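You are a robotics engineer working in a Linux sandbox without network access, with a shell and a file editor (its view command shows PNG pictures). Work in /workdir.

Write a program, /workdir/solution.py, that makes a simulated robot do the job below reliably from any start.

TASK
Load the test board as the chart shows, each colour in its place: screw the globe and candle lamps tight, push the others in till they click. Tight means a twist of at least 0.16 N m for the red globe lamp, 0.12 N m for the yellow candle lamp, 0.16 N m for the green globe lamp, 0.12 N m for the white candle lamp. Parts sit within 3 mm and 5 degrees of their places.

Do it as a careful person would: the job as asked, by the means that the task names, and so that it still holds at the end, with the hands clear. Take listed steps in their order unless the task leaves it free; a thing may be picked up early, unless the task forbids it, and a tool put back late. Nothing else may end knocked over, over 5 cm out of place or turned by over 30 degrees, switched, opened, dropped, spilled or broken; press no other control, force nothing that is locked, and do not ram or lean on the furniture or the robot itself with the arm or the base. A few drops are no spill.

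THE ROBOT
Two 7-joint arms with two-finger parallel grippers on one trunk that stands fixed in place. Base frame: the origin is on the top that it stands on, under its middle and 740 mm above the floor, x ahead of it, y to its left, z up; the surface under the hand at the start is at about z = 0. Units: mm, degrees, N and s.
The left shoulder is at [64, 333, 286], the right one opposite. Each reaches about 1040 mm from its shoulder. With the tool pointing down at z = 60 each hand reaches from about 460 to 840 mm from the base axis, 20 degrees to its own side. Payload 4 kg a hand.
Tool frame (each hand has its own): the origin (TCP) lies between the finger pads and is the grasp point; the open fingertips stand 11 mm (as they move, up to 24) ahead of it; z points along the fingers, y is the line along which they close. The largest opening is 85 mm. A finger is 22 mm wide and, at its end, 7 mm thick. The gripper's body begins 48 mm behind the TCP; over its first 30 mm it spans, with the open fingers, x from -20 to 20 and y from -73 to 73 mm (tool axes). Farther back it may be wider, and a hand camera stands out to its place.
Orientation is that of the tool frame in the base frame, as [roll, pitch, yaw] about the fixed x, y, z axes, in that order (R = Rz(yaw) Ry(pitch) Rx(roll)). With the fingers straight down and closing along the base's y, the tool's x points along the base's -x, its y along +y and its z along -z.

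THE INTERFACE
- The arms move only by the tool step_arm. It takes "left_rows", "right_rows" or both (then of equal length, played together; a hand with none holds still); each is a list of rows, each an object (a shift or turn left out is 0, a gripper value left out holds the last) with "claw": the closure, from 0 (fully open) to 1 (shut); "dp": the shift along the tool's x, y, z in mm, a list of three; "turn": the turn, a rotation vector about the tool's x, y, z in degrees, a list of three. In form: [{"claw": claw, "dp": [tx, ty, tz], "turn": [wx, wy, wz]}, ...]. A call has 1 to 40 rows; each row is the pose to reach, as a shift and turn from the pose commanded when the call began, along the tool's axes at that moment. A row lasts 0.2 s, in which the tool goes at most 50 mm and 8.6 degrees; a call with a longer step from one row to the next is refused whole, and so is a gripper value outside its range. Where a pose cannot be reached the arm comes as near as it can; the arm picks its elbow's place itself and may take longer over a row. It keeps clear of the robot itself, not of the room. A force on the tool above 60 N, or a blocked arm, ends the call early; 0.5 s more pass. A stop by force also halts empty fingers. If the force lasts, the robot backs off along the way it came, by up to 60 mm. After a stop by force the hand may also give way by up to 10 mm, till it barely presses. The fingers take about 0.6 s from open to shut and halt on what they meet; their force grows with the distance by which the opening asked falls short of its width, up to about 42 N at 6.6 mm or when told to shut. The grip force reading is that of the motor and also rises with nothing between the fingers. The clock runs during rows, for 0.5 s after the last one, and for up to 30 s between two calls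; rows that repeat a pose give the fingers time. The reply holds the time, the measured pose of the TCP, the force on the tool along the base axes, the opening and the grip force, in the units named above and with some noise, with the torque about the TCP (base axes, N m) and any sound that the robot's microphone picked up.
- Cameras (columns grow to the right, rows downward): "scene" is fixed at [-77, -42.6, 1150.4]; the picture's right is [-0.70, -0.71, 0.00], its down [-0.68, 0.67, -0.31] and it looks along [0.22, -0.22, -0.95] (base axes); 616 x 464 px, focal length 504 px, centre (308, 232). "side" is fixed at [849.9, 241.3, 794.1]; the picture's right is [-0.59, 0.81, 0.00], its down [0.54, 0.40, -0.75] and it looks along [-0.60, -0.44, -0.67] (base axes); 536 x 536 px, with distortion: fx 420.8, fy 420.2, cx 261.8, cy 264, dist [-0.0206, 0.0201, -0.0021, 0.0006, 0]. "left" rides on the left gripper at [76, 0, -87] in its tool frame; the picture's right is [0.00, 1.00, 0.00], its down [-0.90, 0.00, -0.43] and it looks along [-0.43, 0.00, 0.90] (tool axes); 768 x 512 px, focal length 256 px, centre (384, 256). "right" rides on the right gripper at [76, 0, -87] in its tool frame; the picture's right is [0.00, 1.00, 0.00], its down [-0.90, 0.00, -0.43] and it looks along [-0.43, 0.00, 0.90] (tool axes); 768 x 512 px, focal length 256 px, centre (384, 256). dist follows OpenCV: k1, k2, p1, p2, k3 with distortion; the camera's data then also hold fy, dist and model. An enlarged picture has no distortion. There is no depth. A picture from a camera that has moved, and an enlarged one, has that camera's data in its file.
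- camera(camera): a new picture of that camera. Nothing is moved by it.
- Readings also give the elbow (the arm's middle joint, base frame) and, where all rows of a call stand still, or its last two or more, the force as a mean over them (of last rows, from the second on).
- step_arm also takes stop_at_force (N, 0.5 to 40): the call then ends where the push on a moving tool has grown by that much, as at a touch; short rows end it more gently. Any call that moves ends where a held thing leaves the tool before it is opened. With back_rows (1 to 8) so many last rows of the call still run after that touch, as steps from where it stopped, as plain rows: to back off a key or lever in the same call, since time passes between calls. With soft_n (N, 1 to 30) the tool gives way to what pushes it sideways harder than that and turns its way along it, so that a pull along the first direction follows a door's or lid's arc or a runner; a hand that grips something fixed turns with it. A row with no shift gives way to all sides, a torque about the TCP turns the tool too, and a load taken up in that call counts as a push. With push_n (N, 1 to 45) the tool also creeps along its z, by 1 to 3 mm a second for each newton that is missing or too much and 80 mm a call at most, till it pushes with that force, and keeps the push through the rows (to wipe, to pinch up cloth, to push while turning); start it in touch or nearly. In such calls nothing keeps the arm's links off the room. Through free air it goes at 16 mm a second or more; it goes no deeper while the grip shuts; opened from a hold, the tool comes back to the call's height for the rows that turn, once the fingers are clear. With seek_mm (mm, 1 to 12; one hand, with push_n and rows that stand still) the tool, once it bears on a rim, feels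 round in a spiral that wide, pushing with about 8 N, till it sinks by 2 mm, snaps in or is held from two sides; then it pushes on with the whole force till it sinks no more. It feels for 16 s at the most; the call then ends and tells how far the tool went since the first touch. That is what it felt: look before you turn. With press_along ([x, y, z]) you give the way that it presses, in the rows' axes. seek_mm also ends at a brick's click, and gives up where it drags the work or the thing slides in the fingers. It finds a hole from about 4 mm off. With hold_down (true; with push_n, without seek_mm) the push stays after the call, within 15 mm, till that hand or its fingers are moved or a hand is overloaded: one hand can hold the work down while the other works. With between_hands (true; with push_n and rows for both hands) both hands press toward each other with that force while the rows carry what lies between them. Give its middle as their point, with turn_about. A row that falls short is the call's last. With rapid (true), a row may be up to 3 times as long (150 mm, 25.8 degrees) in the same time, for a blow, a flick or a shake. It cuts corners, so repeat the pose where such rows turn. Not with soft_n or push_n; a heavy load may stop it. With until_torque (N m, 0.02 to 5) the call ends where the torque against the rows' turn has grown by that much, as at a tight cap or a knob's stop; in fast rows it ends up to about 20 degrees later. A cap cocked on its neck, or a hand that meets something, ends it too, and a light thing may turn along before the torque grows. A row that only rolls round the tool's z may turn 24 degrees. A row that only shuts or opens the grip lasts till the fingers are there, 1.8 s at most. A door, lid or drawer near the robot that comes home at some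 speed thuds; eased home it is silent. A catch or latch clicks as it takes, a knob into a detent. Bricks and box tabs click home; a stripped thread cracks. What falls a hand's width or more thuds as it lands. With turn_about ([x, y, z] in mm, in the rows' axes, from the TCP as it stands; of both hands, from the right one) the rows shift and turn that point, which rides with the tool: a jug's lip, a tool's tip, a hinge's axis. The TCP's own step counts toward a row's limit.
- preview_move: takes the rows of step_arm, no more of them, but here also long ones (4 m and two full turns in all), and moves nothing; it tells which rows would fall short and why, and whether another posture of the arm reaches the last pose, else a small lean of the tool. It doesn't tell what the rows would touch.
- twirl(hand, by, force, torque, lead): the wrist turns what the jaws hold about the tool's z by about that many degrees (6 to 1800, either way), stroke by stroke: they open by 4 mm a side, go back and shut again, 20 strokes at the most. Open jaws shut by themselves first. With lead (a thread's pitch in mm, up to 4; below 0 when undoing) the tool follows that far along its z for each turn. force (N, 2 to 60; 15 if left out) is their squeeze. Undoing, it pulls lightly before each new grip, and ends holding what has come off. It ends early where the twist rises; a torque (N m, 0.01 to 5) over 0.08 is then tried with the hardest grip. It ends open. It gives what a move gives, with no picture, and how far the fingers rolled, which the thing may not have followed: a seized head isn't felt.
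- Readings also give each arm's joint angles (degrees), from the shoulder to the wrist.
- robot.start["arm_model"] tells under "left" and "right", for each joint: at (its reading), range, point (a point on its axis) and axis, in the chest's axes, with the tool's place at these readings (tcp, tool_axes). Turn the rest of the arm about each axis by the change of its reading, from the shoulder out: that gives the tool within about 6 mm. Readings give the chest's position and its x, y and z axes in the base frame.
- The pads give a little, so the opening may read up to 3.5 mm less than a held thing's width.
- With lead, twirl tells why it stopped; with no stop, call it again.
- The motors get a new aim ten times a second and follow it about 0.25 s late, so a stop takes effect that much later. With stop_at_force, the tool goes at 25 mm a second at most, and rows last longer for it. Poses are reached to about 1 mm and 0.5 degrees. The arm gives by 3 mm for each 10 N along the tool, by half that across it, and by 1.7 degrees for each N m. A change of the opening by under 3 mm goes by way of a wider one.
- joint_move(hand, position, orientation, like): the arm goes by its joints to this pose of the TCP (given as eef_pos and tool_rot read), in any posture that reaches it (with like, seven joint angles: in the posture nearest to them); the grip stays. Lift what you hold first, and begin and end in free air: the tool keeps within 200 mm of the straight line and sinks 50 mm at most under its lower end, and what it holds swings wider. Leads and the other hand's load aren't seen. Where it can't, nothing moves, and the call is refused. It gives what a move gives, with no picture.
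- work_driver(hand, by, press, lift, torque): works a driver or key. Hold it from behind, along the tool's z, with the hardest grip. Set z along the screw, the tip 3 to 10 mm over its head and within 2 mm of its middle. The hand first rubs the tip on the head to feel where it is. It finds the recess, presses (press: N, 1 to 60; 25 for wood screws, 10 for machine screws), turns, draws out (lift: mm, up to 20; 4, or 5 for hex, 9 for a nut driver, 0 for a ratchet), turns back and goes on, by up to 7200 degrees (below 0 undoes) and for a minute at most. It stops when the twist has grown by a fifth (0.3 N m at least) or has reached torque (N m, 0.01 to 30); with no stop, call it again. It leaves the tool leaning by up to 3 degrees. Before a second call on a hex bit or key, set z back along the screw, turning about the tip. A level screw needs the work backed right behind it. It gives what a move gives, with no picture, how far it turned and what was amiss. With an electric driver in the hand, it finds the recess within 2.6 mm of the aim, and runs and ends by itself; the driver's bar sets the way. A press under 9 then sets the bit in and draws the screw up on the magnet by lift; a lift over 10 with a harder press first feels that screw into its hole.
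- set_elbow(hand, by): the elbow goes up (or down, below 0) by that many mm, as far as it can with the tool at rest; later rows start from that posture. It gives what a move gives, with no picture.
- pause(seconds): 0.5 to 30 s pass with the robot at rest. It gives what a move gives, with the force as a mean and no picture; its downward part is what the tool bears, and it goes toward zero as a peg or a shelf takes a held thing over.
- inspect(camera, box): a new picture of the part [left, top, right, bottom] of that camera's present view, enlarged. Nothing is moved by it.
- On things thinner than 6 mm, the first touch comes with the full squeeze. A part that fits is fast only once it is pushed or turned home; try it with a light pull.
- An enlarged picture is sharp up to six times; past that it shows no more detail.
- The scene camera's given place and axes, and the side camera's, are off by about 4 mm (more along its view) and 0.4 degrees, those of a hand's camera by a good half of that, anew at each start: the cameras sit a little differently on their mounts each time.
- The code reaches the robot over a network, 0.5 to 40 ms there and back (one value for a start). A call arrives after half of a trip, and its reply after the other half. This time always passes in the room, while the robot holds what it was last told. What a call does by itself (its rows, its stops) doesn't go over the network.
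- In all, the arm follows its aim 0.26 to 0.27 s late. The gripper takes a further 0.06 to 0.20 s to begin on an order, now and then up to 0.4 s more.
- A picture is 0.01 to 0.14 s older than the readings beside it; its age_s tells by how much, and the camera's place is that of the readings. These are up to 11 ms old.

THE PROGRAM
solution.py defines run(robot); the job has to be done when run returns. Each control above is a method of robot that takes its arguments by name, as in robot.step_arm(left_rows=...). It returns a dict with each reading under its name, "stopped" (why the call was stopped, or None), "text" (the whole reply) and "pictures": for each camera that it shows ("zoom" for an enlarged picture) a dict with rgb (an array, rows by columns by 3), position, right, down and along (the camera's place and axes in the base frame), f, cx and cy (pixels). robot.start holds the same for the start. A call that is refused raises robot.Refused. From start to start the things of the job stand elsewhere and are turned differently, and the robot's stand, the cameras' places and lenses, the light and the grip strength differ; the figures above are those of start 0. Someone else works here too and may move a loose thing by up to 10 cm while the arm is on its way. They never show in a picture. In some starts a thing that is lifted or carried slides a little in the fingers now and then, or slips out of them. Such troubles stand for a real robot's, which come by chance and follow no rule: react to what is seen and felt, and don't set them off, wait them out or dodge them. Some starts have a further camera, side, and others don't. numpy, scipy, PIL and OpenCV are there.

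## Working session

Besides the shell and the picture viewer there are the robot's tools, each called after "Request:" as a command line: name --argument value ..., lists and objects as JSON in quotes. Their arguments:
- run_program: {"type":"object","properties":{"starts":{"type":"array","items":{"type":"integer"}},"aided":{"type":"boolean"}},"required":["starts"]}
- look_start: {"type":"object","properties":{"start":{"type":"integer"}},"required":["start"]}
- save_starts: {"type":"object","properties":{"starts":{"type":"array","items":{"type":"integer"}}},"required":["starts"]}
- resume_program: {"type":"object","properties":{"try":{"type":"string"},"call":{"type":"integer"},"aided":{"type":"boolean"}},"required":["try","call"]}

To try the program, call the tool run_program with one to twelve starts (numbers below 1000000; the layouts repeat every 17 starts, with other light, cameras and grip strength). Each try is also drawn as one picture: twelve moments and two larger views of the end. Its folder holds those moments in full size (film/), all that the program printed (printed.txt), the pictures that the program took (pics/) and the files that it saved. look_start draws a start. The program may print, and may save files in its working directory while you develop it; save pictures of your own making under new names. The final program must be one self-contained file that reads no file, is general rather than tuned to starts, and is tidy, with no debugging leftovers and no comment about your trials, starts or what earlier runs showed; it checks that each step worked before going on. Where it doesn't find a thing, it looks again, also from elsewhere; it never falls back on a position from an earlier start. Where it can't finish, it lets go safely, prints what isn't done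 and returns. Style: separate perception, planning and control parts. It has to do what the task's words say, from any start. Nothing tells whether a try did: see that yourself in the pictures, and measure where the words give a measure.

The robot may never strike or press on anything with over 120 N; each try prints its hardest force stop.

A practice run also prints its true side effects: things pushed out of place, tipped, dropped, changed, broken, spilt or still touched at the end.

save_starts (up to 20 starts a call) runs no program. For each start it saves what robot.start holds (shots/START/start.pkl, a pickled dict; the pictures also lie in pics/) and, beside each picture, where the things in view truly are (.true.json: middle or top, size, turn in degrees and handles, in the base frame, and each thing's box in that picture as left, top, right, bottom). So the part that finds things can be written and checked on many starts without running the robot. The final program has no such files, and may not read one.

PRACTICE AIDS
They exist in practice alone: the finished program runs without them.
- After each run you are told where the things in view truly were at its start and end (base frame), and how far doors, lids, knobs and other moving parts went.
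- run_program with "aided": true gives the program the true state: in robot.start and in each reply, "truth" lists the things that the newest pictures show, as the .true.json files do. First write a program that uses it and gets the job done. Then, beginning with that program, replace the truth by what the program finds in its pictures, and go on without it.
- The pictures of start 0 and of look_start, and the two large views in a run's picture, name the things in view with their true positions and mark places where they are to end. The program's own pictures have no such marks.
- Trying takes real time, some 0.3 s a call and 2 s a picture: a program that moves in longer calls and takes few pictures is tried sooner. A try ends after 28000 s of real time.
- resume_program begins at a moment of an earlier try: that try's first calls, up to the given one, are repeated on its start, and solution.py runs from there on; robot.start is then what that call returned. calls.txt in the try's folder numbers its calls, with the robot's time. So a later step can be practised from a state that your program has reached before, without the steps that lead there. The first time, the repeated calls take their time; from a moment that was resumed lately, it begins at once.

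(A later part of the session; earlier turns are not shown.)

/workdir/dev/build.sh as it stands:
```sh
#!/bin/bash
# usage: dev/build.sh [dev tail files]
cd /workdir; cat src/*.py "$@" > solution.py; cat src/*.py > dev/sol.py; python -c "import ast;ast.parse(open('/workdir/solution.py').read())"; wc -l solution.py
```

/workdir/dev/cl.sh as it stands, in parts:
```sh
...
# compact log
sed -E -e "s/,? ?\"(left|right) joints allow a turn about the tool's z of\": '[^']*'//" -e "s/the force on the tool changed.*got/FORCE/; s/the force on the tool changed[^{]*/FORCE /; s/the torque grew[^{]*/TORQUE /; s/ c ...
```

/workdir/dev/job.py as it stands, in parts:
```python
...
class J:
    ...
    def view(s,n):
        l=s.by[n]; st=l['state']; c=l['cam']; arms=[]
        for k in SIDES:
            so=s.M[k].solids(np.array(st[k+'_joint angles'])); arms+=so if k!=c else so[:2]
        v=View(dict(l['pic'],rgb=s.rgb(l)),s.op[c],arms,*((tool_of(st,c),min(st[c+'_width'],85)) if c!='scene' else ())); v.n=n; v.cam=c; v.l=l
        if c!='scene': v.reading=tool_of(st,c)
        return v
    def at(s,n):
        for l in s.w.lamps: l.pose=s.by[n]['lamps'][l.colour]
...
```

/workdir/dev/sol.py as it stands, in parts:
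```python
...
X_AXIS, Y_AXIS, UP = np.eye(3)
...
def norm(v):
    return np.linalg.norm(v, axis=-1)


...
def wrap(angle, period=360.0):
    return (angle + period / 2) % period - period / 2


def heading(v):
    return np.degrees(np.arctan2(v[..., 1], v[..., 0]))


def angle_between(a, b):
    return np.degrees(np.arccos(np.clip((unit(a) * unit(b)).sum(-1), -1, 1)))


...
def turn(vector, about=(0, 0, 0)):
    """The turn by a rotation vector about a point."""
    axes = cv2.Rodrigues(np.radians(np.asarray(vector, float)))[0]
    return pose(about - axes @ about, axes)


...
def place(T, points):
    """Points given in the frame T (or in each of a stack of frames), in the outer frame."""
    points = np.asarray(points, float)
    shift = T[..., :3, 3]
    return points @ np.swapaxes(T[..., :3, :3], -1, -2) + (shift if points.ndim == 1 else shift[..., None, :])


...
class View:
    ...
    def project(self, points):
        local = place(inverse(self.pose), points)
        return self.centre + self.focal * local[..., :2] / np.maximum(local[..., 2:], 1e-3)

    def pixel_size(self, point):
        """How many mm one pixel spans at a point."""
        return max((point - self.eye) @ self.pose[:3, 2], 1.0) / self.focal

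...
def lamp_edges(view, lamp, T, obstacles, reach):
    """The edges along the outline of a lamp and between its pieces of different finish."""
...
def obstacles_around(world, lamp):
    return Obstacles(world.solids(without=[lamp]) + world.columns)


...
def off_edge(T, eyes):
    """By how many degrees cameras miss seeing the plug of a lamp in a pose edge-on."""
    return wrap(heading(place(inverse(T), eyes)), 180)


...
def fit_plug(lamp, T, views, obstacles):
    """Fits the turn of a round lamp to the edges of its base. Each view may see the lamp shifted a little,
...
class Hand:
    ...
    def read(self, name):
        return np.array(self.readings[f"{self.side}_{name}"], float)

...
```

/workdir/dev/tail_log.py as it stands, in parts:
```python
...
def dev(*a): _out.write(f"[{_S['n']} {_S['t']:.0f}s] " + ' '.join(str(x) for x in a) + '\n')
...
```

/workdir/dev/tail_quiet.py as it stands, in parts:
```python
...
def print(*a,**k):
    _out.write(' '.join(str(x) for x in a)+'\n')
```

```bash
cd /workdir; python - <<'E'
import re,glob
for f in sorted(glob.glob('runs/026_*/dev.txt')):
    o=[];col=None;last=None
    for l in open(f):
        m=re.search(r'>> screw_home:(\w+)',l)
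        if m: col=m[1]; last=None
        m=re.search(r'twist_further (\S+)',l)
        if m: last=m[1]
        if '>> confirm' in l and col: o.append(f'{col[0]}{last}'); col=None
    s=open(f).read()
    print(f[9:17],' '.join(o),'| heard:',sorted(set(re.findall(r"'heard': '([^']*)'",s))),s.count("'heard': 'snap"),'| refused',s.count('REFUSED'))
E
```

```text
start205 w0.27 r1.03 g1.02 y0.52 | heard: ['snap'] 6 | refused 0
start206 w0.44 r0.67 y0.46 g0.66 | heard: ['snap'] 6 | refused 0
start207 g0.37 y0.33 r0.32 w0.38 | heard: ['snap'] 6 | refused 0
start208 w0.27 r0.41 g0.32 y0.27 | heard: ['snap'] 6 | refused 0
start209 r0.32 g0.32 w0.34 y0.25 | heard: ['snap'] 6 | refused 0
start210 r0.33 g1.05 y0.30 w0.24 | heard: ['snap'] 6 | refused 0
start213 r0.64 g0.32 y0.28 w0.27 | heard: ['snap'] 6 | refused 0
start215 r0.32 g0.34 y0.27 w0.29 | heard: ['snap'] 6 | refused 0
start216 r0.47 g1.01 y0.25 w0.26 | heard: ['snap'] 6 | refused 0
start218 g0.33 w0.31 r0.43 y0.25 | heard: ['snap'] 6 | refused 0
start219 g0.35 r0.33 y0.28 w0.24 | heard: ['snap'] 6 | refused 0
start220 w0.25 r1.14 g1.16 y0.25 | heard: ['snap'] 6 | refused 0
```

```bash
cd /workdir; grep -l "crack" runs/*/dev.txt runs/*/printed.txt 2>/dev/null | head; awk '/>> screw_home:red/{p=1} p{print} /confirm:red/{if(p)exit}' runs/026_start220/dev.txt | sed -E 's/ +/ /g; s/np.float64//g' | cut -c1-170 | tail -16;  awk '/>> screw_home:green/{p=1} p{print} /confirm:green/{if(p)exit}' runs/026_start215/dev.txt | sed -E 's/ +/ /g; s/np.float64//g' | cut -c1-170 | tail -22
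```

```text
[194 309s] twist_further 0.24 cpu 0.0
[195 311s] twist_further 0.21 cpu 0.0
[196 312s] twist_further 0.20 cpu 0.0
[197 313s] twist_further 0.23 cpu 0.0
[198 315s] twist_further 0.18 cpu 0.0
[199 316s] twist_further 0.18 cpu 0.0
[200 318s] twist_further 0.22 cpu 0.0
[201 320s] twist_further 0.19 cpu 0.0
[202 321s] l 1 {} p [324.3, 125.0, 99.5] w 61.2 F [0.4, -0.7, 0.1] Tz -0.01 
[205 324s] l 1 {} p [325.1, 125.7, 99.0] w 48.4 F [-1.0, 0.3, 3.5] Tz -0.03 
[206 325s] l 20 {'until_torque': (0.1)} p [325.0, 125.7, 99.0] w 48.4 F [-0.4, 0.0, 0.3] Tz -0.21 row 2 (left hand): the torque grew by the amount asked; the commanded 
[207 327s] twist_further 0.31 cpu 0.0
[208 328s] twist_further 0.24 cpu 0.0
[209 329s] twist_further 1.14 cpu 0.0
[210 330s] l 1 {} p [324.9, 125.7, 98.9] w 61.4 F [0.1, 0.8, -0.7] Tz 0.03 
[210 330s] >> confirm:red
[162 267s] twist_further 0.26 cpu 0.0
[163 268s] twist_further 0.27 cpu 0.0
[164 270s] twist_further 0.19 cpu 0.0
[165 271s] twist_further 0.24 cpu 0.0
[166 272s] twist_further 0.24 cpu 0.0
[167 274s] twist_further 0.18 cpu 0.0
[168 275s] twist_further 0.26 cpu 0.0
[169 276s] twist_further 0.22 cpu 0.0
[170 278s] twist_further 0.20 cpu 0.0
[171 279s] l 1 {} p [324.6, 57.8, 98.4] w 60.9 F [-0.3, -0.4, 0.1] Tz 0.0 
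[174 283s] l 1 {} p [325.0, 58.0, 98.8] w 48.5 F [0.0, 0.0, 0.3] Tz -0.02 
[175 284s] l 20 {'until_torque': (0.1)} p [324.9, 58.0, 98.8] w 48.5 F [0.6, 0.6, 0.1] Tz -0.22 row 2 (left hand): the torque grew by the amount asked; the commanded 
[176 285s] twist_further 0.27 cpu 0.0
[177 286s] twist_further 0.28 cpu 0.0
[178 288s] twist_further 0.31 cpu 0.0
[179 289s] twist_further 0.23 cpu 0.0
[180 290s] twist_further 0.31 cpu 0.0
[181 292s] twist_further 0.28 cpu 0.0
[182 293s] twist_further 0.31 cpu 0.0
[183 294s] twist_further 0.34 cpu 0.0
[184 296s] l 1 {} p [326.0, 57.9, 98.9] w 61.1 F [-0.3, -0.7, -0.4] Tz 0.01 
[184 296s] >> confirm:green
```

View /workdir/runs/026_start209/film.png

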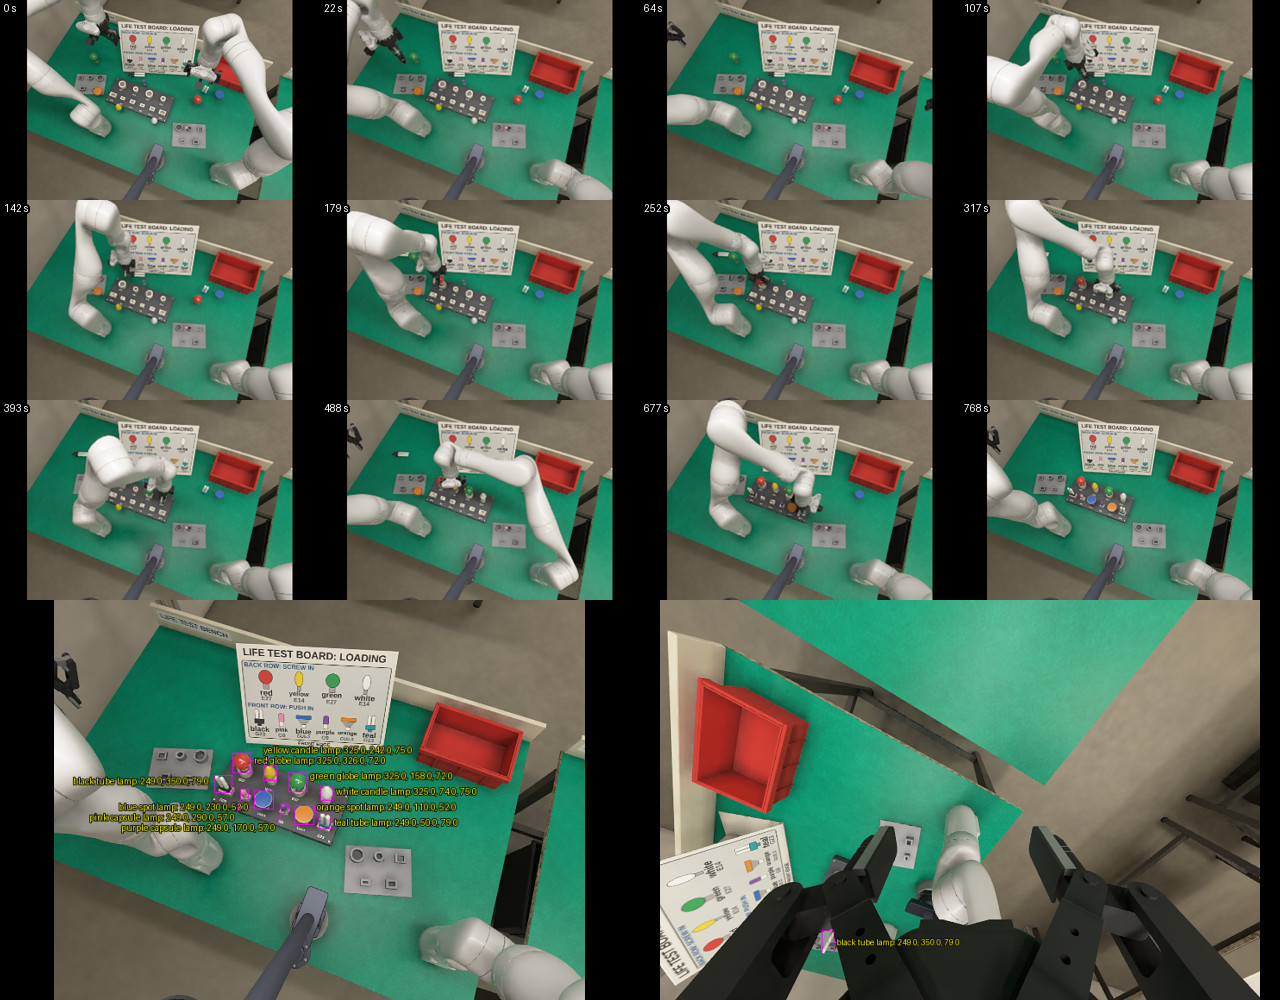

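```bash
cd /workdir; cat > dev/y2.py <<'E'
import re,glob,sys
for f in sorted(sum((glob.glob(f'/workdir/runs/{a}*/dev.txt') for a in sys.argv[1:]),[])):
    col=None
    for l in open(f):
        m=re.search(r'>> screw_home:(\w+)',l)
        if m: col=m[1]; o=''
        if not col: continue
        m=re.search(r'twist_further (\S+)',l)
        if m: o+=' %d'%round(float(m[1])*100)
        m=re.search(r"until_torque.* Tz (\S+) (row (\d+))?",l)
        if m: o+=f' [r{m[3]}:{-round(float(m[1])*100)}]' if m[2] else ' [-]'
        m=re.search(r'TRUE (.*)',l)
        if m: o+=f' <{m[1]}>'
        if '>> confirm' in l: print(f[23:-8],col[0],o); col=None
E
python dev/y2.py 026 | cut -c1-170
```

```text
205 w  [-] [-] [-] [r9:11] 3 [r2:17] 10 14 15 16 27
205 r  [-] [-] [-] [r9:17] 15 16 20 17 22 18 21 21 16 13 16 18 16 19 21 [r2:8] 20 19 18 20 18 23 15 18 17 17 15 17 19 18 21 [r2:20] 28 26 26 103
205 g  [-] [-] [-] [r9:18] 15 14 18 19 17 23 19 17 17 19 20 21 17 17 14 [r2:22] 18 14 22 19 22 21 13 17 18 19 14 13 16 21 17 [r2:19] 26 27 23 102
205 y  [-] [-] [-] [r9:6] 5 [r2:10] 10 17 16 19 20 22 18 19 15 13 9 19 20 [r2:16] 11 2 [r2:11] 20 18 16 13 10 9 8 3 [r2:5] 13 15 14 [r2:19] 18 16 52
206 w  [-] [-] [-] [r8:10] 7 [r3:9] 11 11 8 9 3 [r3:5] 10 17 11 11 7 8 2 [r2:6] 12 12 7 [r3:13] 16 10 11 8 7 [r2:11] 15 17 13 8 5 [r2:15] 22 23 44
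206 r  [-] [-] [-] [r9:17] 12 11 15 16 13 13 14 12 13 17 16 14 14 12 11 [r2:16] 11 11 11 12 14 10 7 13 12 9 12 7 [r3:12] 10 9 [r2:8] 27 31 67
206 y  [-] [-] [-] [r9:16] 3 [r2:8] 12 20 14 16 11 10 10 5 [r2:8] 14 15 13 14 [r2:9] 13 13 14 18 9 6 [r3:12] 14 12 3 [r3:12] 12 5 [r3:6] 12 [r2:19] 16 19 20 46
206 g  [-] [-] [-] [r9:18] 8 18 9 15 5 [r2:14] 15 9 11 10 13 13 12 16 13 [r2:13] 7 10 9 11 9 7 13 10 11 11 11 12 13 7 [r3:13] [r2:28] 29 25 66
207 g  [-] [-] [-] [r9:13] 19 20 24 23 25 37
207 y  [-] [-] [-] [r8:20] 14 13 21 22 33
207 r  [-] [-] [-] [r9:15] 16 19 23 27 28 32
207 w  [-] [-] [-] [r9:14] 15 19 22 20 38
208 w  [-] [-] [-] [r15:11] 10 18 16 27
208 r  [-] [-] [-] [r9:17] 20 21 26 26 27 29 41
208 g  [-] [-] [-] [r9:9] 13 20 21 24 32
208 y  [-] [-] [-] [r9:13] 10 15 18 24 12 13 27
209 r  [-] [-] [-] [r9:16] 18 19 29 29 23 30 26 30 28 23 29 29 21 27 29 [r2:29] 32
209 g  [-] [-] [-] [r9:14] 19 20 25 28 23 32 30 31 32 32
209 w  [-] [-] [-] [r9:15] 4 [r2:24] 21 22 22 34
209 y  [-] [-] [-] [r8:16] 21 16 21 25
210 r  [-] [-] [-] [r9:14] 12 18 22 29 24 25 26 26 24 24 22 26 28 19 25 [r2:21] 30 28 29 28 29 27 25 29 30 33
210 g  [-] [-] [-] [r9:13] 10 19 21 21 24 22 28 25 26 24 23 30 23 28 25 [r2:25] 23 25 28 23 20 31 29 28 27 30 29 20 27 28 31 [r2:24] 27 28 105
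210 y  [-] [-] [-] [r8:10] 9 5 [r3:9] 14 11 22 22 20 21 14 16 4 [r2:18] 24 17 [r2:13] 20 30
210 w  [-] [-] [-] [r9:11] 16 18 24
213 r  [-] [-] [-] [r9:18] 19 19 22 21 26 27 29 20 27 24 27 25 20 31 22 [r2:28] 25 26 24 23 31 31 27 27 28 27 30 24 22 22 25 [r2:25] 30 64
213 g  [-] [-] [-] [r9:16] 18 22 20 22 28 27 20 26 18 31 25 21 20 25 26 [r2:25] 28 25 27 29 29 24 21 22 30 22 28 30 27 28 32
213 y  [-] [-] [-] [r9:21] 13 15 17 23 21 16 23 21 22 12 6 [r2:12] 28
213 w  [-] [-] [-] [r9:17] 18 23 19 27
215 r  [-] [-] [-] [r9:1] 19 19 31 21 27 28 24 26 30 25 30 27 30 22 32
215 g  [-] [-] [-] [r9:15] 15 18 20 21 25 24 26 27 19 24 24 18 26 22 20 [r2:22] 27 28 31 23 31 28 31 34
215 y  [-] [-] [-] [r9:13] 13 15 13 22 24 27
215 w  [-] [-] [-] [r9:11] 10 8 11 15 19 21 29
216 r  [-] [-] [-] [r13:20] 16 16 20 14 23 13 22 15 19 15 19 18 18 11 15 [r2:7] 12 16 16 16 14 16 17 17 22 14 18 20 17 19 17 [r2:18] 26 28 47
216 g  [-] [-] [-] [r9:17] 19 21 19 17 22 16 17 18 22 22 19 18 18 18 22 [r2:7] 15 19 19 19 19 21 12 16 15 21 15 12 18 22 17 [r2:26] 25 28 28 101
216 y  [-] [-] [-] [r9:7] 12 14 20 16 24 25
216 w  [-] [-] [-] [r9:16] 13 16 20 18 20 26
218 g  [-] [-] [-] [r8:14] 12 11 18 21 20 24 22 21 20 25 20 20 25 21 23 [r2:19] 23 25 26 18 23 23 22 23 22 16 19 19 21 17 20 [r1:28] 28 33
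218 w  [-] [-] [-] [r9:18] 10 15 16 17 21 19 19 18 16 10 3 [r2:8] 14 18 31
218 r  [-] [-] [-] [r9:19] 8 23 20 22 25 22 27 13 25 25 24 20 29 22 23 [r2:26] 20 21 20 25 21 25 25 20 24 22 24 20 26 25 22 [r2:25] 26 43
218 y  [-] [-] [-] [r9:15] 11 17 11 7 [r2:19] 16 20 25
219 g  [-] [-] [-] [r11:17] 18 22 23 26 23 32 29 29 35
219 r  [-] [-] [-] [r9:17] 15 20 21 23 25 27 31 31 30 30 30 31 30 33
219 y  [-] [-] [-] [r9:11] 16 14 17 21 20 24 28
219 w  [-] [-] [-] [r9:18] 18 24
220 w  [-] [-] [-] [r9:22] 17 20 15 20 20 21 13 20 11 8 13 16 18 22 25
220 r  [-] [-] [-] [r9:15] 12 18 23 22 19 23 20 24 23 22 15 21 17 15 22 [r2:10] 16 22 22 21 19 23 13 24 21 20 23 18 18 22 19 [r2:21] 31 24 114
220 g  [-] [-] [-] [r9:19] 11 13 14 19 19 20 21 21 22 21 23 22 24 25 22 [r2:15] 21 22 23 22 19 23 20 20 21 17 18 19 26 17 21 [r2:28] 29 27 116
220 y  [-] [-] [-] [r10:11] 11 10 19 12 16 25
```

```bash
cd /workdir; grep -l Traceback runs/*/dev.txt; cat src/20_view.py; sed -n 31,143p src/22_search.py
```

```text
# ======================================================================================
# Perception: pictures
# ======================================================================================

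# Each pixel gets one of these labels. Hues: (from, to, least saturation), with the bench's mat at MAT_HUE.
MAT_HUE, MAT_VALUE = 160.0, 0.5
HUES = {"red": (-12, 15, 0.4), "orange": (16, 39, 0.3), "yellow": (39, 66, 0.35), "green": (90, 146, 0.3),
        "mat": (146, 173, 0.25), "teal": (173, 203, 0.3), "blue": (205, 245, 0.18), "purple": (252, 305, 0.2),
        "pink": (312, 348, 0.13)}
LABEL = {name: i for i, name in enumerate(("hidden", "grey", "white", "black", *HUES, "known"))}


def weights(default=0.0, **by_label):
    """A table of values by label. Hidden pixels count nothing."""
    return np.array([0.0] + [by_label.get(name, default) for name in list(LABEL)[1:]], np.float32)


def to_hsv(rgb):
    return cv2.cvtColor(rgb.astype(np.float32), cv2.COLOR_RGB2HSV)


def camera_pose(picture):
    return pose(picture["position"], np.transpose([picture[k] for k in ("right", "down", "along")]))


@dataclass(eq=False)
class Optics:
    """What has been learnt about a camera: how it sits on its mount, and its colours."""
    mount: np.ndarray       # its given pose on the tool, or in the room
    correction: np.ndarray = field(default_factory=lambda: np.eye(4))
    gains: np.ndarray = field(default_factory=lambda: np.full(3, 1 / 255, np.float32))
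    hue_shift: float = 0.0

    def balance(self, pictures):
        """Sets the gains so that pale things on the mat are neutral and the mat has its usual hue and brightness."""
        rgb = np.vstack([picture[::4, ::4] for picture in pictures]) / 255
        hue, saturation, value = np.moveaxis(to_hsv(rgb), -1, 0)
        mat = (np.abs(hue - MAT_HUE) < 22) & (saturation > 0.35) & (value > 0.2)
        if mat.mean() < 0.01:
            return
        level = np.median(value[mat])
        pale = (saturation < 0.25) & (value > level) & (value < 0.97) & (ndimage.uniform_filter(1.0 * mat, 15) > 0.45)
        white = np.median(rgb[pale] / rgb[pale][:, 1:2], axis=0) if pale.sum() > 30 else np.ones(3)
        self.gains = (MAT_VALUE / level / white / 255).astype(np.float32)
        self.hue_shift = MAT_HUE - np.median(to_hsv(rgb / white)[mat][:, 0])

    def labels(self, rgb):
        hue, saturation, value = np.moveaxis(to_hsv(cv2.GaussianBlur(rgb * self.gains, (0, 0), 0.7)), -1, 0)
        hue = hue + self.hue_shift * (np.abs(hue - MAT_HUE) < 50)
        hue = np.where(hue > 348, hue - 360, hue)
        labels = np.full(hue.shape, LABEL["grey"], np.uint8)
        for name, (low, high, least) in HUES.items():
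            labels[(hue >= low) & (hue < high) & (saturation > least)] = LABEL[name]
        mat = (labels == LABEL["mat"]).astype(np.float32)
        light = (cv2.blur(value * mat, (151, 151)) + 0.02 * MAT_VALUE) / (cv2.blur(mat, (151, 151)) + 0.02)
        labels[(labels == LABEL["grey"]) & (value > 1.33 * light)] = LABEL["white"]
        labels[(value < 0.58 * light) & (value * saturation < 0.065)] = LABEL["black"]
        return labels


class View:
    """A picture with its camera's pose. Fingers and arms in front of the scene are labelled as hidden."""

    def __init__(self, picture, optics, arms=(), tool=np.eye(4), opening=None):
        self.rgb, self.optics, self.tool = picture["rgb"], optics, tool
        self.focal, self.centre = picture["f"], np.array([picture["cx"], picture["cy"]]) - 0.5
        self.size = np.array(self.rgb.shape[1::-1])
        shapes = [solid.corners() for solid in arms]
        for bounds, outline in () if opening is None else hand_parts(opening):
            shapes.append(place(tool, [(x, *p) for x in bounds for p in outline]))
        self.covered = self.stencil(shapes, grow=0.012 * self.focal)
        self.marked = None      # the labels without what the fixtures account for

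    @property
    def pose(self):
        return self.tool @ self.optics.mount @ self.optics.correction

    @property
    def eye(self):
        return self.pose[:3, 3]

    def labels(self):
        return self.optics.labels(self.rgb) * ~self.covered

    def forget_labels(self):
        self.marked = None
        vars(self).pop("labels", None)

    def project(self, points):
        local = place(inverse(self.pose), points)
        return self.centre + self.focal * local[..., :2] / np.maximum(local[..., 2:], 1e-3)

    def pixel_size(self, point):
        """How many mm one pixel spans at a point."""
        return max((point - self.eye) @ self.pose[:3, 2], 1.0) / self.focal

    def stencil(self, shapes, grow=0.0):
        """The pixels that convex shapes, each given by its corners, would cover."""
        mask = np.zeros(self.rgb.shape[:2], np.uint8)
        for corners in shapes:
            corners = corners[place(inverse(self.pose), corners)[:, 2] > 5]
            if len(corners) > 2:
                hull = cv2.convexHull(np.round(np.clip(self.project(corners), -2e4, 2e4)).astype(np.int32))
                cv2.fillConvexPoly(mask, hull, 1)
                if grow:
                    cv2.polylines(mask, [hull], True, 1, int(2 * grow) + 1)
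        return mask > 0

    def lookup(self, pixels, image=None):
        """The labels (or the values of another image) at pixels; 0 outside the picture."""
        image = self.labels if image is None else image
        u, v = np.moveaxis(np.floor(np.clip(pixels, -9, 9999) + 0.5).astype(np.int32), -1, 0)
        inside = (u >= 0) & (v >= 0) & (u < self.size[0]) & (v < self.size[1])
        return image[v * inside, u * inside] * inside

    def tones(self, pixels):
        """Colours at rows of pixels, as brightness and two chroma values that shadows change little."""
        rgb = cv2.remap(self.rgb, pixels.astype(np.float32), None, cv2.INTER_LINEAR) * self.optics.gains
        total = rgb.sum(-1, keepdims=True) + 0.25
        chroma = rgb @ np.array([(1.3, -1.3, 0), (-1.0, -1.0, 2.0)]).T / total
        return np.concatenate([0.8 * np.sqrt(total), chroma], -1)


        steps = random.normal(size=(120, 6)) * spread * scale
        steps = np.vstack([steps, -steps])
        centre = place(best, pivot)
        scores = score(nudged(best, steps, centre))
        best = nudged(best, steps[np.argsort(scores)[-15:]].mean(0, keepdims=True), centre)[0]
    return score(best[None])[0], best


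def nudged(T, steps, centre):
    """A pose shifted and turned about a centre by each of some steps."""
    turns = Rotation.from_rotvec(steps[:, 3:], degrees=True).as_matrix()
    poses = np.tile(T, (len(steps), 1, 1))
    poses[:, :3, :3] = turns @ T[:3, :3]
    poses[:, :3, 3] = turns @ (T[:3, 3] - centre) + centre + steps[:, :3]
    return poses


def distinct(points, scores, apart, count):
    """Indices of the best-scoring points that lie apart from each other."""
    scores, picked = np.array(scores, float), []
    while len(picked) < count and scores.max(initial=-np.inf) > -np.inf:
        picked.append(scores.argmax())
        scores[norm(points - points[picked[-1]]) < apart] = -np.inf
    return picked


def rectangle(half, z, step=25.0, centre=(0, 0)):
    """Points round a level rectangle."""
    xs, ys = (spaced(-h, h, step) for h in half)
    rim = np.vstack([grid(xs, ys[[0, -1]]), grid(xs[[0, -1]], ys[1:-1])]) + centre
    return np.column_stack([rim, np.full(len(rim), z)])


def socket_rim(number, inset=0.0, count=32):
    """Points round the top edge of a socket in the board's frame, with the outward direction at each."""
    kind, x, y = SOCKETS[number]
    if kind.lead:
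        around = np.radians(np.arange(count) * 360 / count)
        outward = rim = np.column_stack([np.cos(around), np.sin(around)])
    else:
        outward = np.repeat([(1, 0), (0, 1), (-1, 0), (0, -1)], count // 4, axis=0)
        rim = outward + outward[:, ::-1] * np.tile(np.linspace(-0.75, 0.75, count // 4), 4)[:, None]
    points = rim * np.subtract(kind.socket_half, inset) + (x, y)
    return np.column_stack([points, np.full(count, kind.socket_top)]), np.column_stack([outward, np.zeros(count)])


PALE = weights(-0.5, grey=1, white=1, black=0.5, mat=-1)
MAT = weights(0, grey=-0.5, white=-0.5, mat=1)
WHITE, NOT_WHITE = weights(-0.3, white=1, mat=-1), weights(0, grey=1, black=1, white=-1, mat=-1)
SOCKET_TOPS = [(np.vstack([socket_rim(i, 3, 8)[0] for i in range(len(SOCKETS))]), WHITE, 1)]
BOARD = Pattern(SOCKET_TOPS + [(rectangle(np.subtract(BOARD_HALF, 6), BOARD_TOP, 40), NOT_WHITE, 0.7),
                               (grid([0], np.arange(-160, 161, 40), [BOARD_TOP]), NOT_WHITE, 0.3),
                               (rectangle(np.add(BOARD_HALF, 12), 10, 40), MAT, 1)])
CHART = Pattern([(place(SHEET, rectangle((141, 203), 0, 40, (156, 0))), weights(-0.5, white=1, grey=0.3, mat=-1), 1),
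                 (place(SHEET, np.array([(x, y, 0) for x, y in CHART_CELLS])), weights(1, white=0, grey=0, mat=-1), 1),
                 (place(SHEET, grid([-10], np.arange(-200, 201, 40), [5])), MAT, 0.5),
                 (place(SHEET, grid(np.arange(15, 100, 20), (-220, 220), [0])), MAT, 0.5)])
CRATE = Pattern([(rectangle(np.subtract(CRATE_HALF, 8), CRATE_TOP), weights(-1, red=1), 1),
                 (rectangle(np.subtract(CRATE_HALF, 20), 5, 40), weights(-1, red=1), 0.5),
                 (rectangle(np.add(CRATE_HALF, 14), CRATE_TOP), weights(0.6, red=-1), 0.5)])
CARRIER = Pattern([(rectangle(np.subtract(CARRIER_HALF, 6), CARRIER_TOP), PALE, 1),
                   (rectangle(np.add(CARRIER_HALF, 7), CARRIER_TOP / 2), MAT, 1),
                   (np.array([(x, y, 10) for x, y, _ in CARRIER_HOLDERS]), weights(0, black=1), 0.2)])


def find_upright(pattern, views, xs, ys, yaws, least, count=1):
    """The poses of things that stand flat on the bench, searched on a grid of places and headings."""
    centres = grid(xs, ys, [0])
    poses = np.tile([turn(UP * yaw) for yaw in yaws], (len(centres), 1, 1))
    poses[:, :3, 3] = np.repeat(centres, len(yaws), axis=0)
    seeds = poses[distinct(poses[:, :3, 3], pattern.score(views, poses), 60, count + 3)]
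    fits = [climb(lambda some: pattern.score(views, some), T, (10, 10, 0, 0, 0, 5)) for T in seeds]
    best = distinct(np.array([T[:3, 3] for _, T in fits]), [score for score, _ in fits], 120, count)
    return [fits[i][1] for i in best if fits[i][0] > least]


def find_fixtures(world, views):
    """Looks for the board, the chart and the crate where they are not yet known."""
    if world.board is None:
        world.board = next(iter(find_upright(BOARD, views, range(180, 440, 20), range(-500, 501, 20),
                                             range(-30, 31, 10), 0.35)), None)
    if world.board is None:
        return
    y = int(world.board[1, 3])
    if world.chart is None:
        world.chart = next(iter(find_upright(CHART, views, range(480, 680, 20), range(y - 500, y + 500, 20),
                                             range(-30, 31, 10), 0.35)), None)
    if world.crate is None:
        world.crate = next(iter(find_upright(CRATE, views, range(400, 700, 30), range(y - 600, y + 600, 30),
                                             range(-90, 90, 22), 0.2)), None)


def find_carriers(world, views):
    y = int(world.board[1, 3])
    ys = [v for v in range(y - 560, y + 561, 25) if abs(v - y) > BOARD_HALF[1]]
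    found = find_upright(CARRIER, views, range(120, 500, 25), ys, range(-90, 90, 20), 0.4, count=2)
    both_ways = [np.array([T, T @ turn(UP * 180)]) for T in found]
    world.carriers = [poses[CARRIER.score(views, poses).argmax()] for poses in both_ways]


def read_chart(world, views):
    """Gives each lamp the socket at whose place the chart draws its colour. Returns whether all are clear."""
    patch = grid((-4, 0, 4), (-4, 0, 4), [0])
    sheet = (world.chart @ SHEET)[None]
    facing = [view for view in views if angle_between(view.eye - sheet[0, :3, 3], sheet[0, :3, 2]) < 72]
    for kind in KINDS if facing else ():
        lamps = [lamp for lamp in world.lamps if lamp.kind is kind]
        orders = list(itertools.permutations(i for i, socket in enumerate(SOCKETS) if socket[0] is kind))
        scores = [Pattern([(patch + (*CHART_CELLS[i], 0), weights(0, **{lamp.colour: 1}), 1)
                           for lamp, i in zip(lamps, order)]).score(facing, sheet)[0] for order in orders]
        if np.ptp(scores) > 0.2:
            for lamp, number in zip(lamps, orders[np.argmax(scores)]):
                lamp.socket = number
```

```bash
cd /workdir; dev/build.sh; grep -n -i -E "truth|start [0-9]|trial|earlier run|debug|todo|open\(|pickle|time\.|print\(" solution.py; grep -n "#" solution.py | grep -v "# ====" | sed -E 's/^([0-9]+):.*#/\1 #/' | cut -c1-120 | head -70
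```

```text
2592 solution.py
2573:            print(f"Setback: {setback}.")
2592:    print("Not done: " + ", ".join(left) + "." if left else "All lamps are in their sockets.")
22 # Geometry
185 # The shapes of the lamps, of the things around them and of the robot's hands
225 # along the lamp, the best first
226 # from the lamp's x, where its shape sets them
227 # whether the jaws turn the lamp until its flats lie on them
229 # whether the jaws close on its two ends
230 # of the tool, where only some give the pads enough to bear on
246 # outer half sizes of the socket, across and along the board
247 # of its thread; 0 for a lamp that is pushed in
248 # the least twist that counts as tight, N m
249 # of a round lamp whose turn shows only in its plug
251 # whether it stays standing when it is put down
337 # the other colour of the same kind
339 # The board's frame: x from its front row to its back row, y to the left along the rows.
341 # of the tip of a lamp that is home
342 # from where a thread takes to where it is home
350 # The chart is an A3 sheet on a slanted stand. On the sheet x runs up the slope and y to the left.
355 # the drawing for each socket
364 # The trunk's post stands at the origin. The bench has a low back board, and walls may stand beside it.
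412 # setbacks with one lamp
419 # None while its place is not known
421 # poses in which a close look did not show it
423 # whether its thread has taken in its socket
424 # whether it has clicked in or got tight
426 # whether no way to move it was found with the other lamps where they are
462 # the solids on which the arms stand
513 # Perception: pictures
516 # Each pixel gets one of these labels. Hues: (from, to, least saturation), with the bench's mat at MAT_HUE.
540 # its given pose on the tool, or in the room
583 # the labels without what the fixtures account for
637 # Perception: finding things
823 # Perception: measuring by edges
826 # about how far a camera sits off its given pose
827 # merits of a lamp's pose
828 # share of an outline that lies on edges
829 # how well a view suits a lamp that is not there
830 # by how much the best turn of a plug outdoes the others
839 # pixels
840 # 0 where no edge was found, up to 1
1237 # Planning
1240 # the most that the tool moves in one row
1242 # of an idle hand, from its arm's foot
1244 # How the tool may lean from a lamp's top toward its base:
1246 # how far a lamp is above its first and its last place when it is carried
1247 # costs of a transfer
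1248 # that the robot keeps between a hand and its own parts
1249 # between the fingers and other things; by how much they may seem to overlap
1250 # by which the jaws open to let go
1267 # where its upper arm is
1563 # in the lamp's frame
1566 # with which the fingers come to it
1598 # slope of the line of the jaws
1604 # 0 shows only the lamp's top
1766 # from there it tips onto its side
1862 # Control
1866 # mm; with this grip the pads slip on a lamp before it is overtightened
1879 # all that was heard since it was last cleared
1880 # whether its posture kept it from following a path
2054 # The job
2066 # the side of the hand at work
2282 # the lamp's pose in the tool's frame
```

```bash
cd /workdir/dev; export OMP_NUM_THREADS=1; awk '/>> examine:purple/{p=1} p{print} /confirm:purple/{if(p)exit}' ../runs/026_start207/dev.txt | grep "find_plug\|measure_\|plan_t\|enter" | sed -E 's/ +/ /g' | cut -c1-130; cat > y3.py <<'E'
"plug views of a capsule: run colour trueyaw"
from job import *
j=J(sys.argv[1]); c=sys.argv[2]; L=j.L[c]; ty=float(sys.argv[3])
ls=[l for l in j.log if l['tag']==f'examine:{c}' and l['key']=='zoom']; pk=[l for l in j.log if l['tag']==f'pick:{c}'][0]
j.at(pk['n']); T=L.pose; V=[j.view(l['n']) for l in ls]; ob=obstacles_around(j.w,L); S=T@turn(UP*wrap(ty-heading(T[:3,0]),180)); ims=[]
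for v in V:
    print(v.n,'off edge %.0f slant %.0f dist %.0f'%(off_edge(S,v.eye),angle_between(v.eye-T[:3,3],UP),norm(v.eye-T[:3,3])),'alone %.1f'%wrap(heading(fit_plug(L,S,[v],ob)[:3,0])-ty,180))
    px=v.project(place(S,UP*10)); k=360/(32/v.pixel_size(S[:3,3])); M=np.array([[k,0,180-k*px[0]],[0,k,180-k*px[1]]]); a=cv2.warpAffine(v.rgb,M,(360,360),flags=cv2.INTER_CUBIC)
    e=lamp_edges(v,L,S,ob,1.0)
    for p,w,q in zip(e.found,e.strength,v.project(place(S,e.points))):
        cv2.circle(a,tuple(map(int,(q-px)*k+180)),1,(255,0,255),-1); cv2.circle(a,tuple(map(int,(p-px)*k+180)),1,(255,255,0) if w>.3 else (255,0,0),-1)
    ims.append(a)
print('all %.1f'%wrap(heading(fit_plug(L,S,V,ob)[:3,0])-ty,180))
cv2.imwrite('/workdir/v/a.png',np.hstack(ims)[:,:,::-1])
E
python y3.py 026_start207 purple -162
```

```text
[430 641s] measure_lamp purple 2 q 0.61 tip [195.4 420.7 0.9] tilt 0.0 yaw 47.9 cpu 0.1
[430 641s] find_plug purple 7.9 tip [195.4 420.7 0.9] tilt 0.0 yaw -162.2 cpu 0.2
[433 642s] find_plug purple 12.6 tip [195.4 420.7 0.9] tilt 0.0 yaw -162.5 cpu 0.3
[435 644s] plan_transfer right socket lean 24 w 16.4 open 38.4 at [-1.1 4.2 50.7] cost 1.5 cpu 0.1
[438 649s] measure_lamp purple 4 q 0.63 tip [195.3 420.7 0.9] tilt 0.0 yaw -162.5 cpu 0.1
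[441 653s] measure_lamp purple 5 q 0.63 tip [195.3 420.7 1. ] tilt 0.0 yaw -162.5 cpu 0.1
[447 658s] measure_held purple q 0.75 d [ 0. 0.1 -0.2] [-0.1 0.2 0.1] tip [196.1 422.3 22.3] tilt 0.3 yaw -162.6 cpu 0.3
[450 663s] measure_held purple q 0.80 d [ 0.8 -0.2 0.7] [ 0.1 0.1 -0.1] tip [248.1 168.4 65.8] tilt 0.3 yaw -89.9 cpu 0.3
[455 669s] enter 2.8 off [0.5 0.3] cpu 0.4
427 off edge 76 slant 50 dist 376 alone 0.1
430 off edge -46 slant 51 dist 384 alone -0.4
433 off edge -46 slant 50 dist 384 alone -0.6
all -0.5
```

View /workdir/v/a.png

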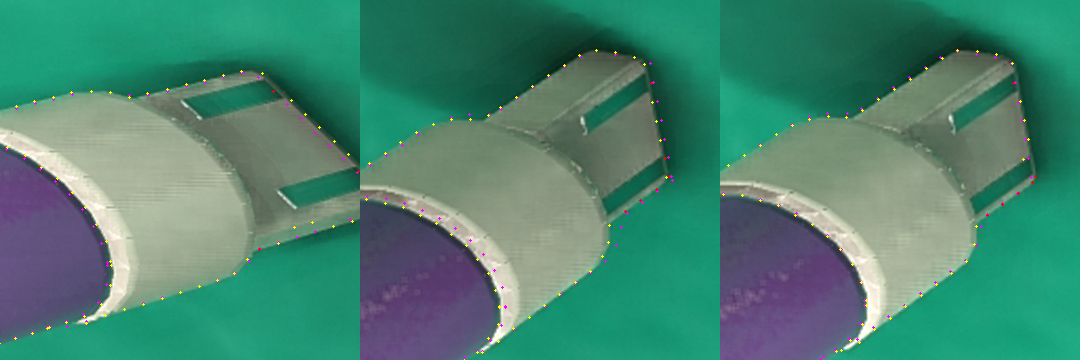

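```bash
cd /workdir; cat src/78_run.py; wc -l solution.py; ls; cat dev/build.sh
```

```text
def next_lamp(cell):
    """The lamp to work on. Lost ones are found first. Threads come before plugs, but before both come lamps that are
    in the way. Those that lie or are hard to reach come first, while there is most room. Troublesome ones wait."""
    world = cell.world
    blocked = [lamp for lamp in world.lamps if lamp.blocked and lamp.pose is not None]

    def rank(lamp):
        troubled = lamp.tries >= MANY_TRIES
        if lamp.pose is None:
            return troubled, -1
        in_the_way = lamp.tries < FEW_TRIES and world.lies_by_threads(lamp)
        in_the_way |= any(norm(other.points - lamp.points[:, None]).min() < 80 for other in blocked)
        ends = [lamp.pose[:3, 3], world.seat(lamp)[:3, 3]]
        side = likely_side(cell.models, ends, cell.active)
        return (troubled, lamp.blocked, not lamp.threaded, not in_the_way, not lamp.kind.lead, stands(lamp.pose),
                arm_effort(cell.models[side], ends) < 1.1, side != cell.active)

    return min((lamp for lamp in world.lamps if not lamp.done and lamp.tries < MOST_TRIES), key=rank, default=None)


def load_board(cell):
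    scout = Scout(cell)
    loader = Loader(cell, scout)

    def attempt(step, *arguments):
        try:
            step(*arguments)
        except Setback as setback:
            print(f"Setback: {setback}.")
            loader.recover()
            return False
        return True

    if any(attempt(scout.survey) for _ in range(4)):
        while lamp := next_lamp(cell):
            if not attempt(loader.advance, lamp):
                lamp.tries += 1
            if not next_lamp(cell):
                attempt(scout.check_board)
    for hand in cell.hands.values():
        attempt(cell.park, hand)


def run(robot):
    cell = Cell(robot)
    load_board(cell)
    left = [str(lamp) for lamp in cell.world.lamps if not lamp.done]
    print("Not done: " + ", ".join(left) + "." if left else "All lamps are in their sockets.")
2592 solution.py
bak
data
dev
mont.py
mont2.py
pics
runs
shots
solution.py
src
start0
tools_ls.py
v
#!/bin/bash
# usage: dev/build.sh [dev tail files]
cd /workdir; cat src/*.py "$@" > solution.py; cat src/*.py > dev/sol.py; python -c "import ast;ast.parse(open('/workdir/solution.py').read())"; wc -l solution.py
```

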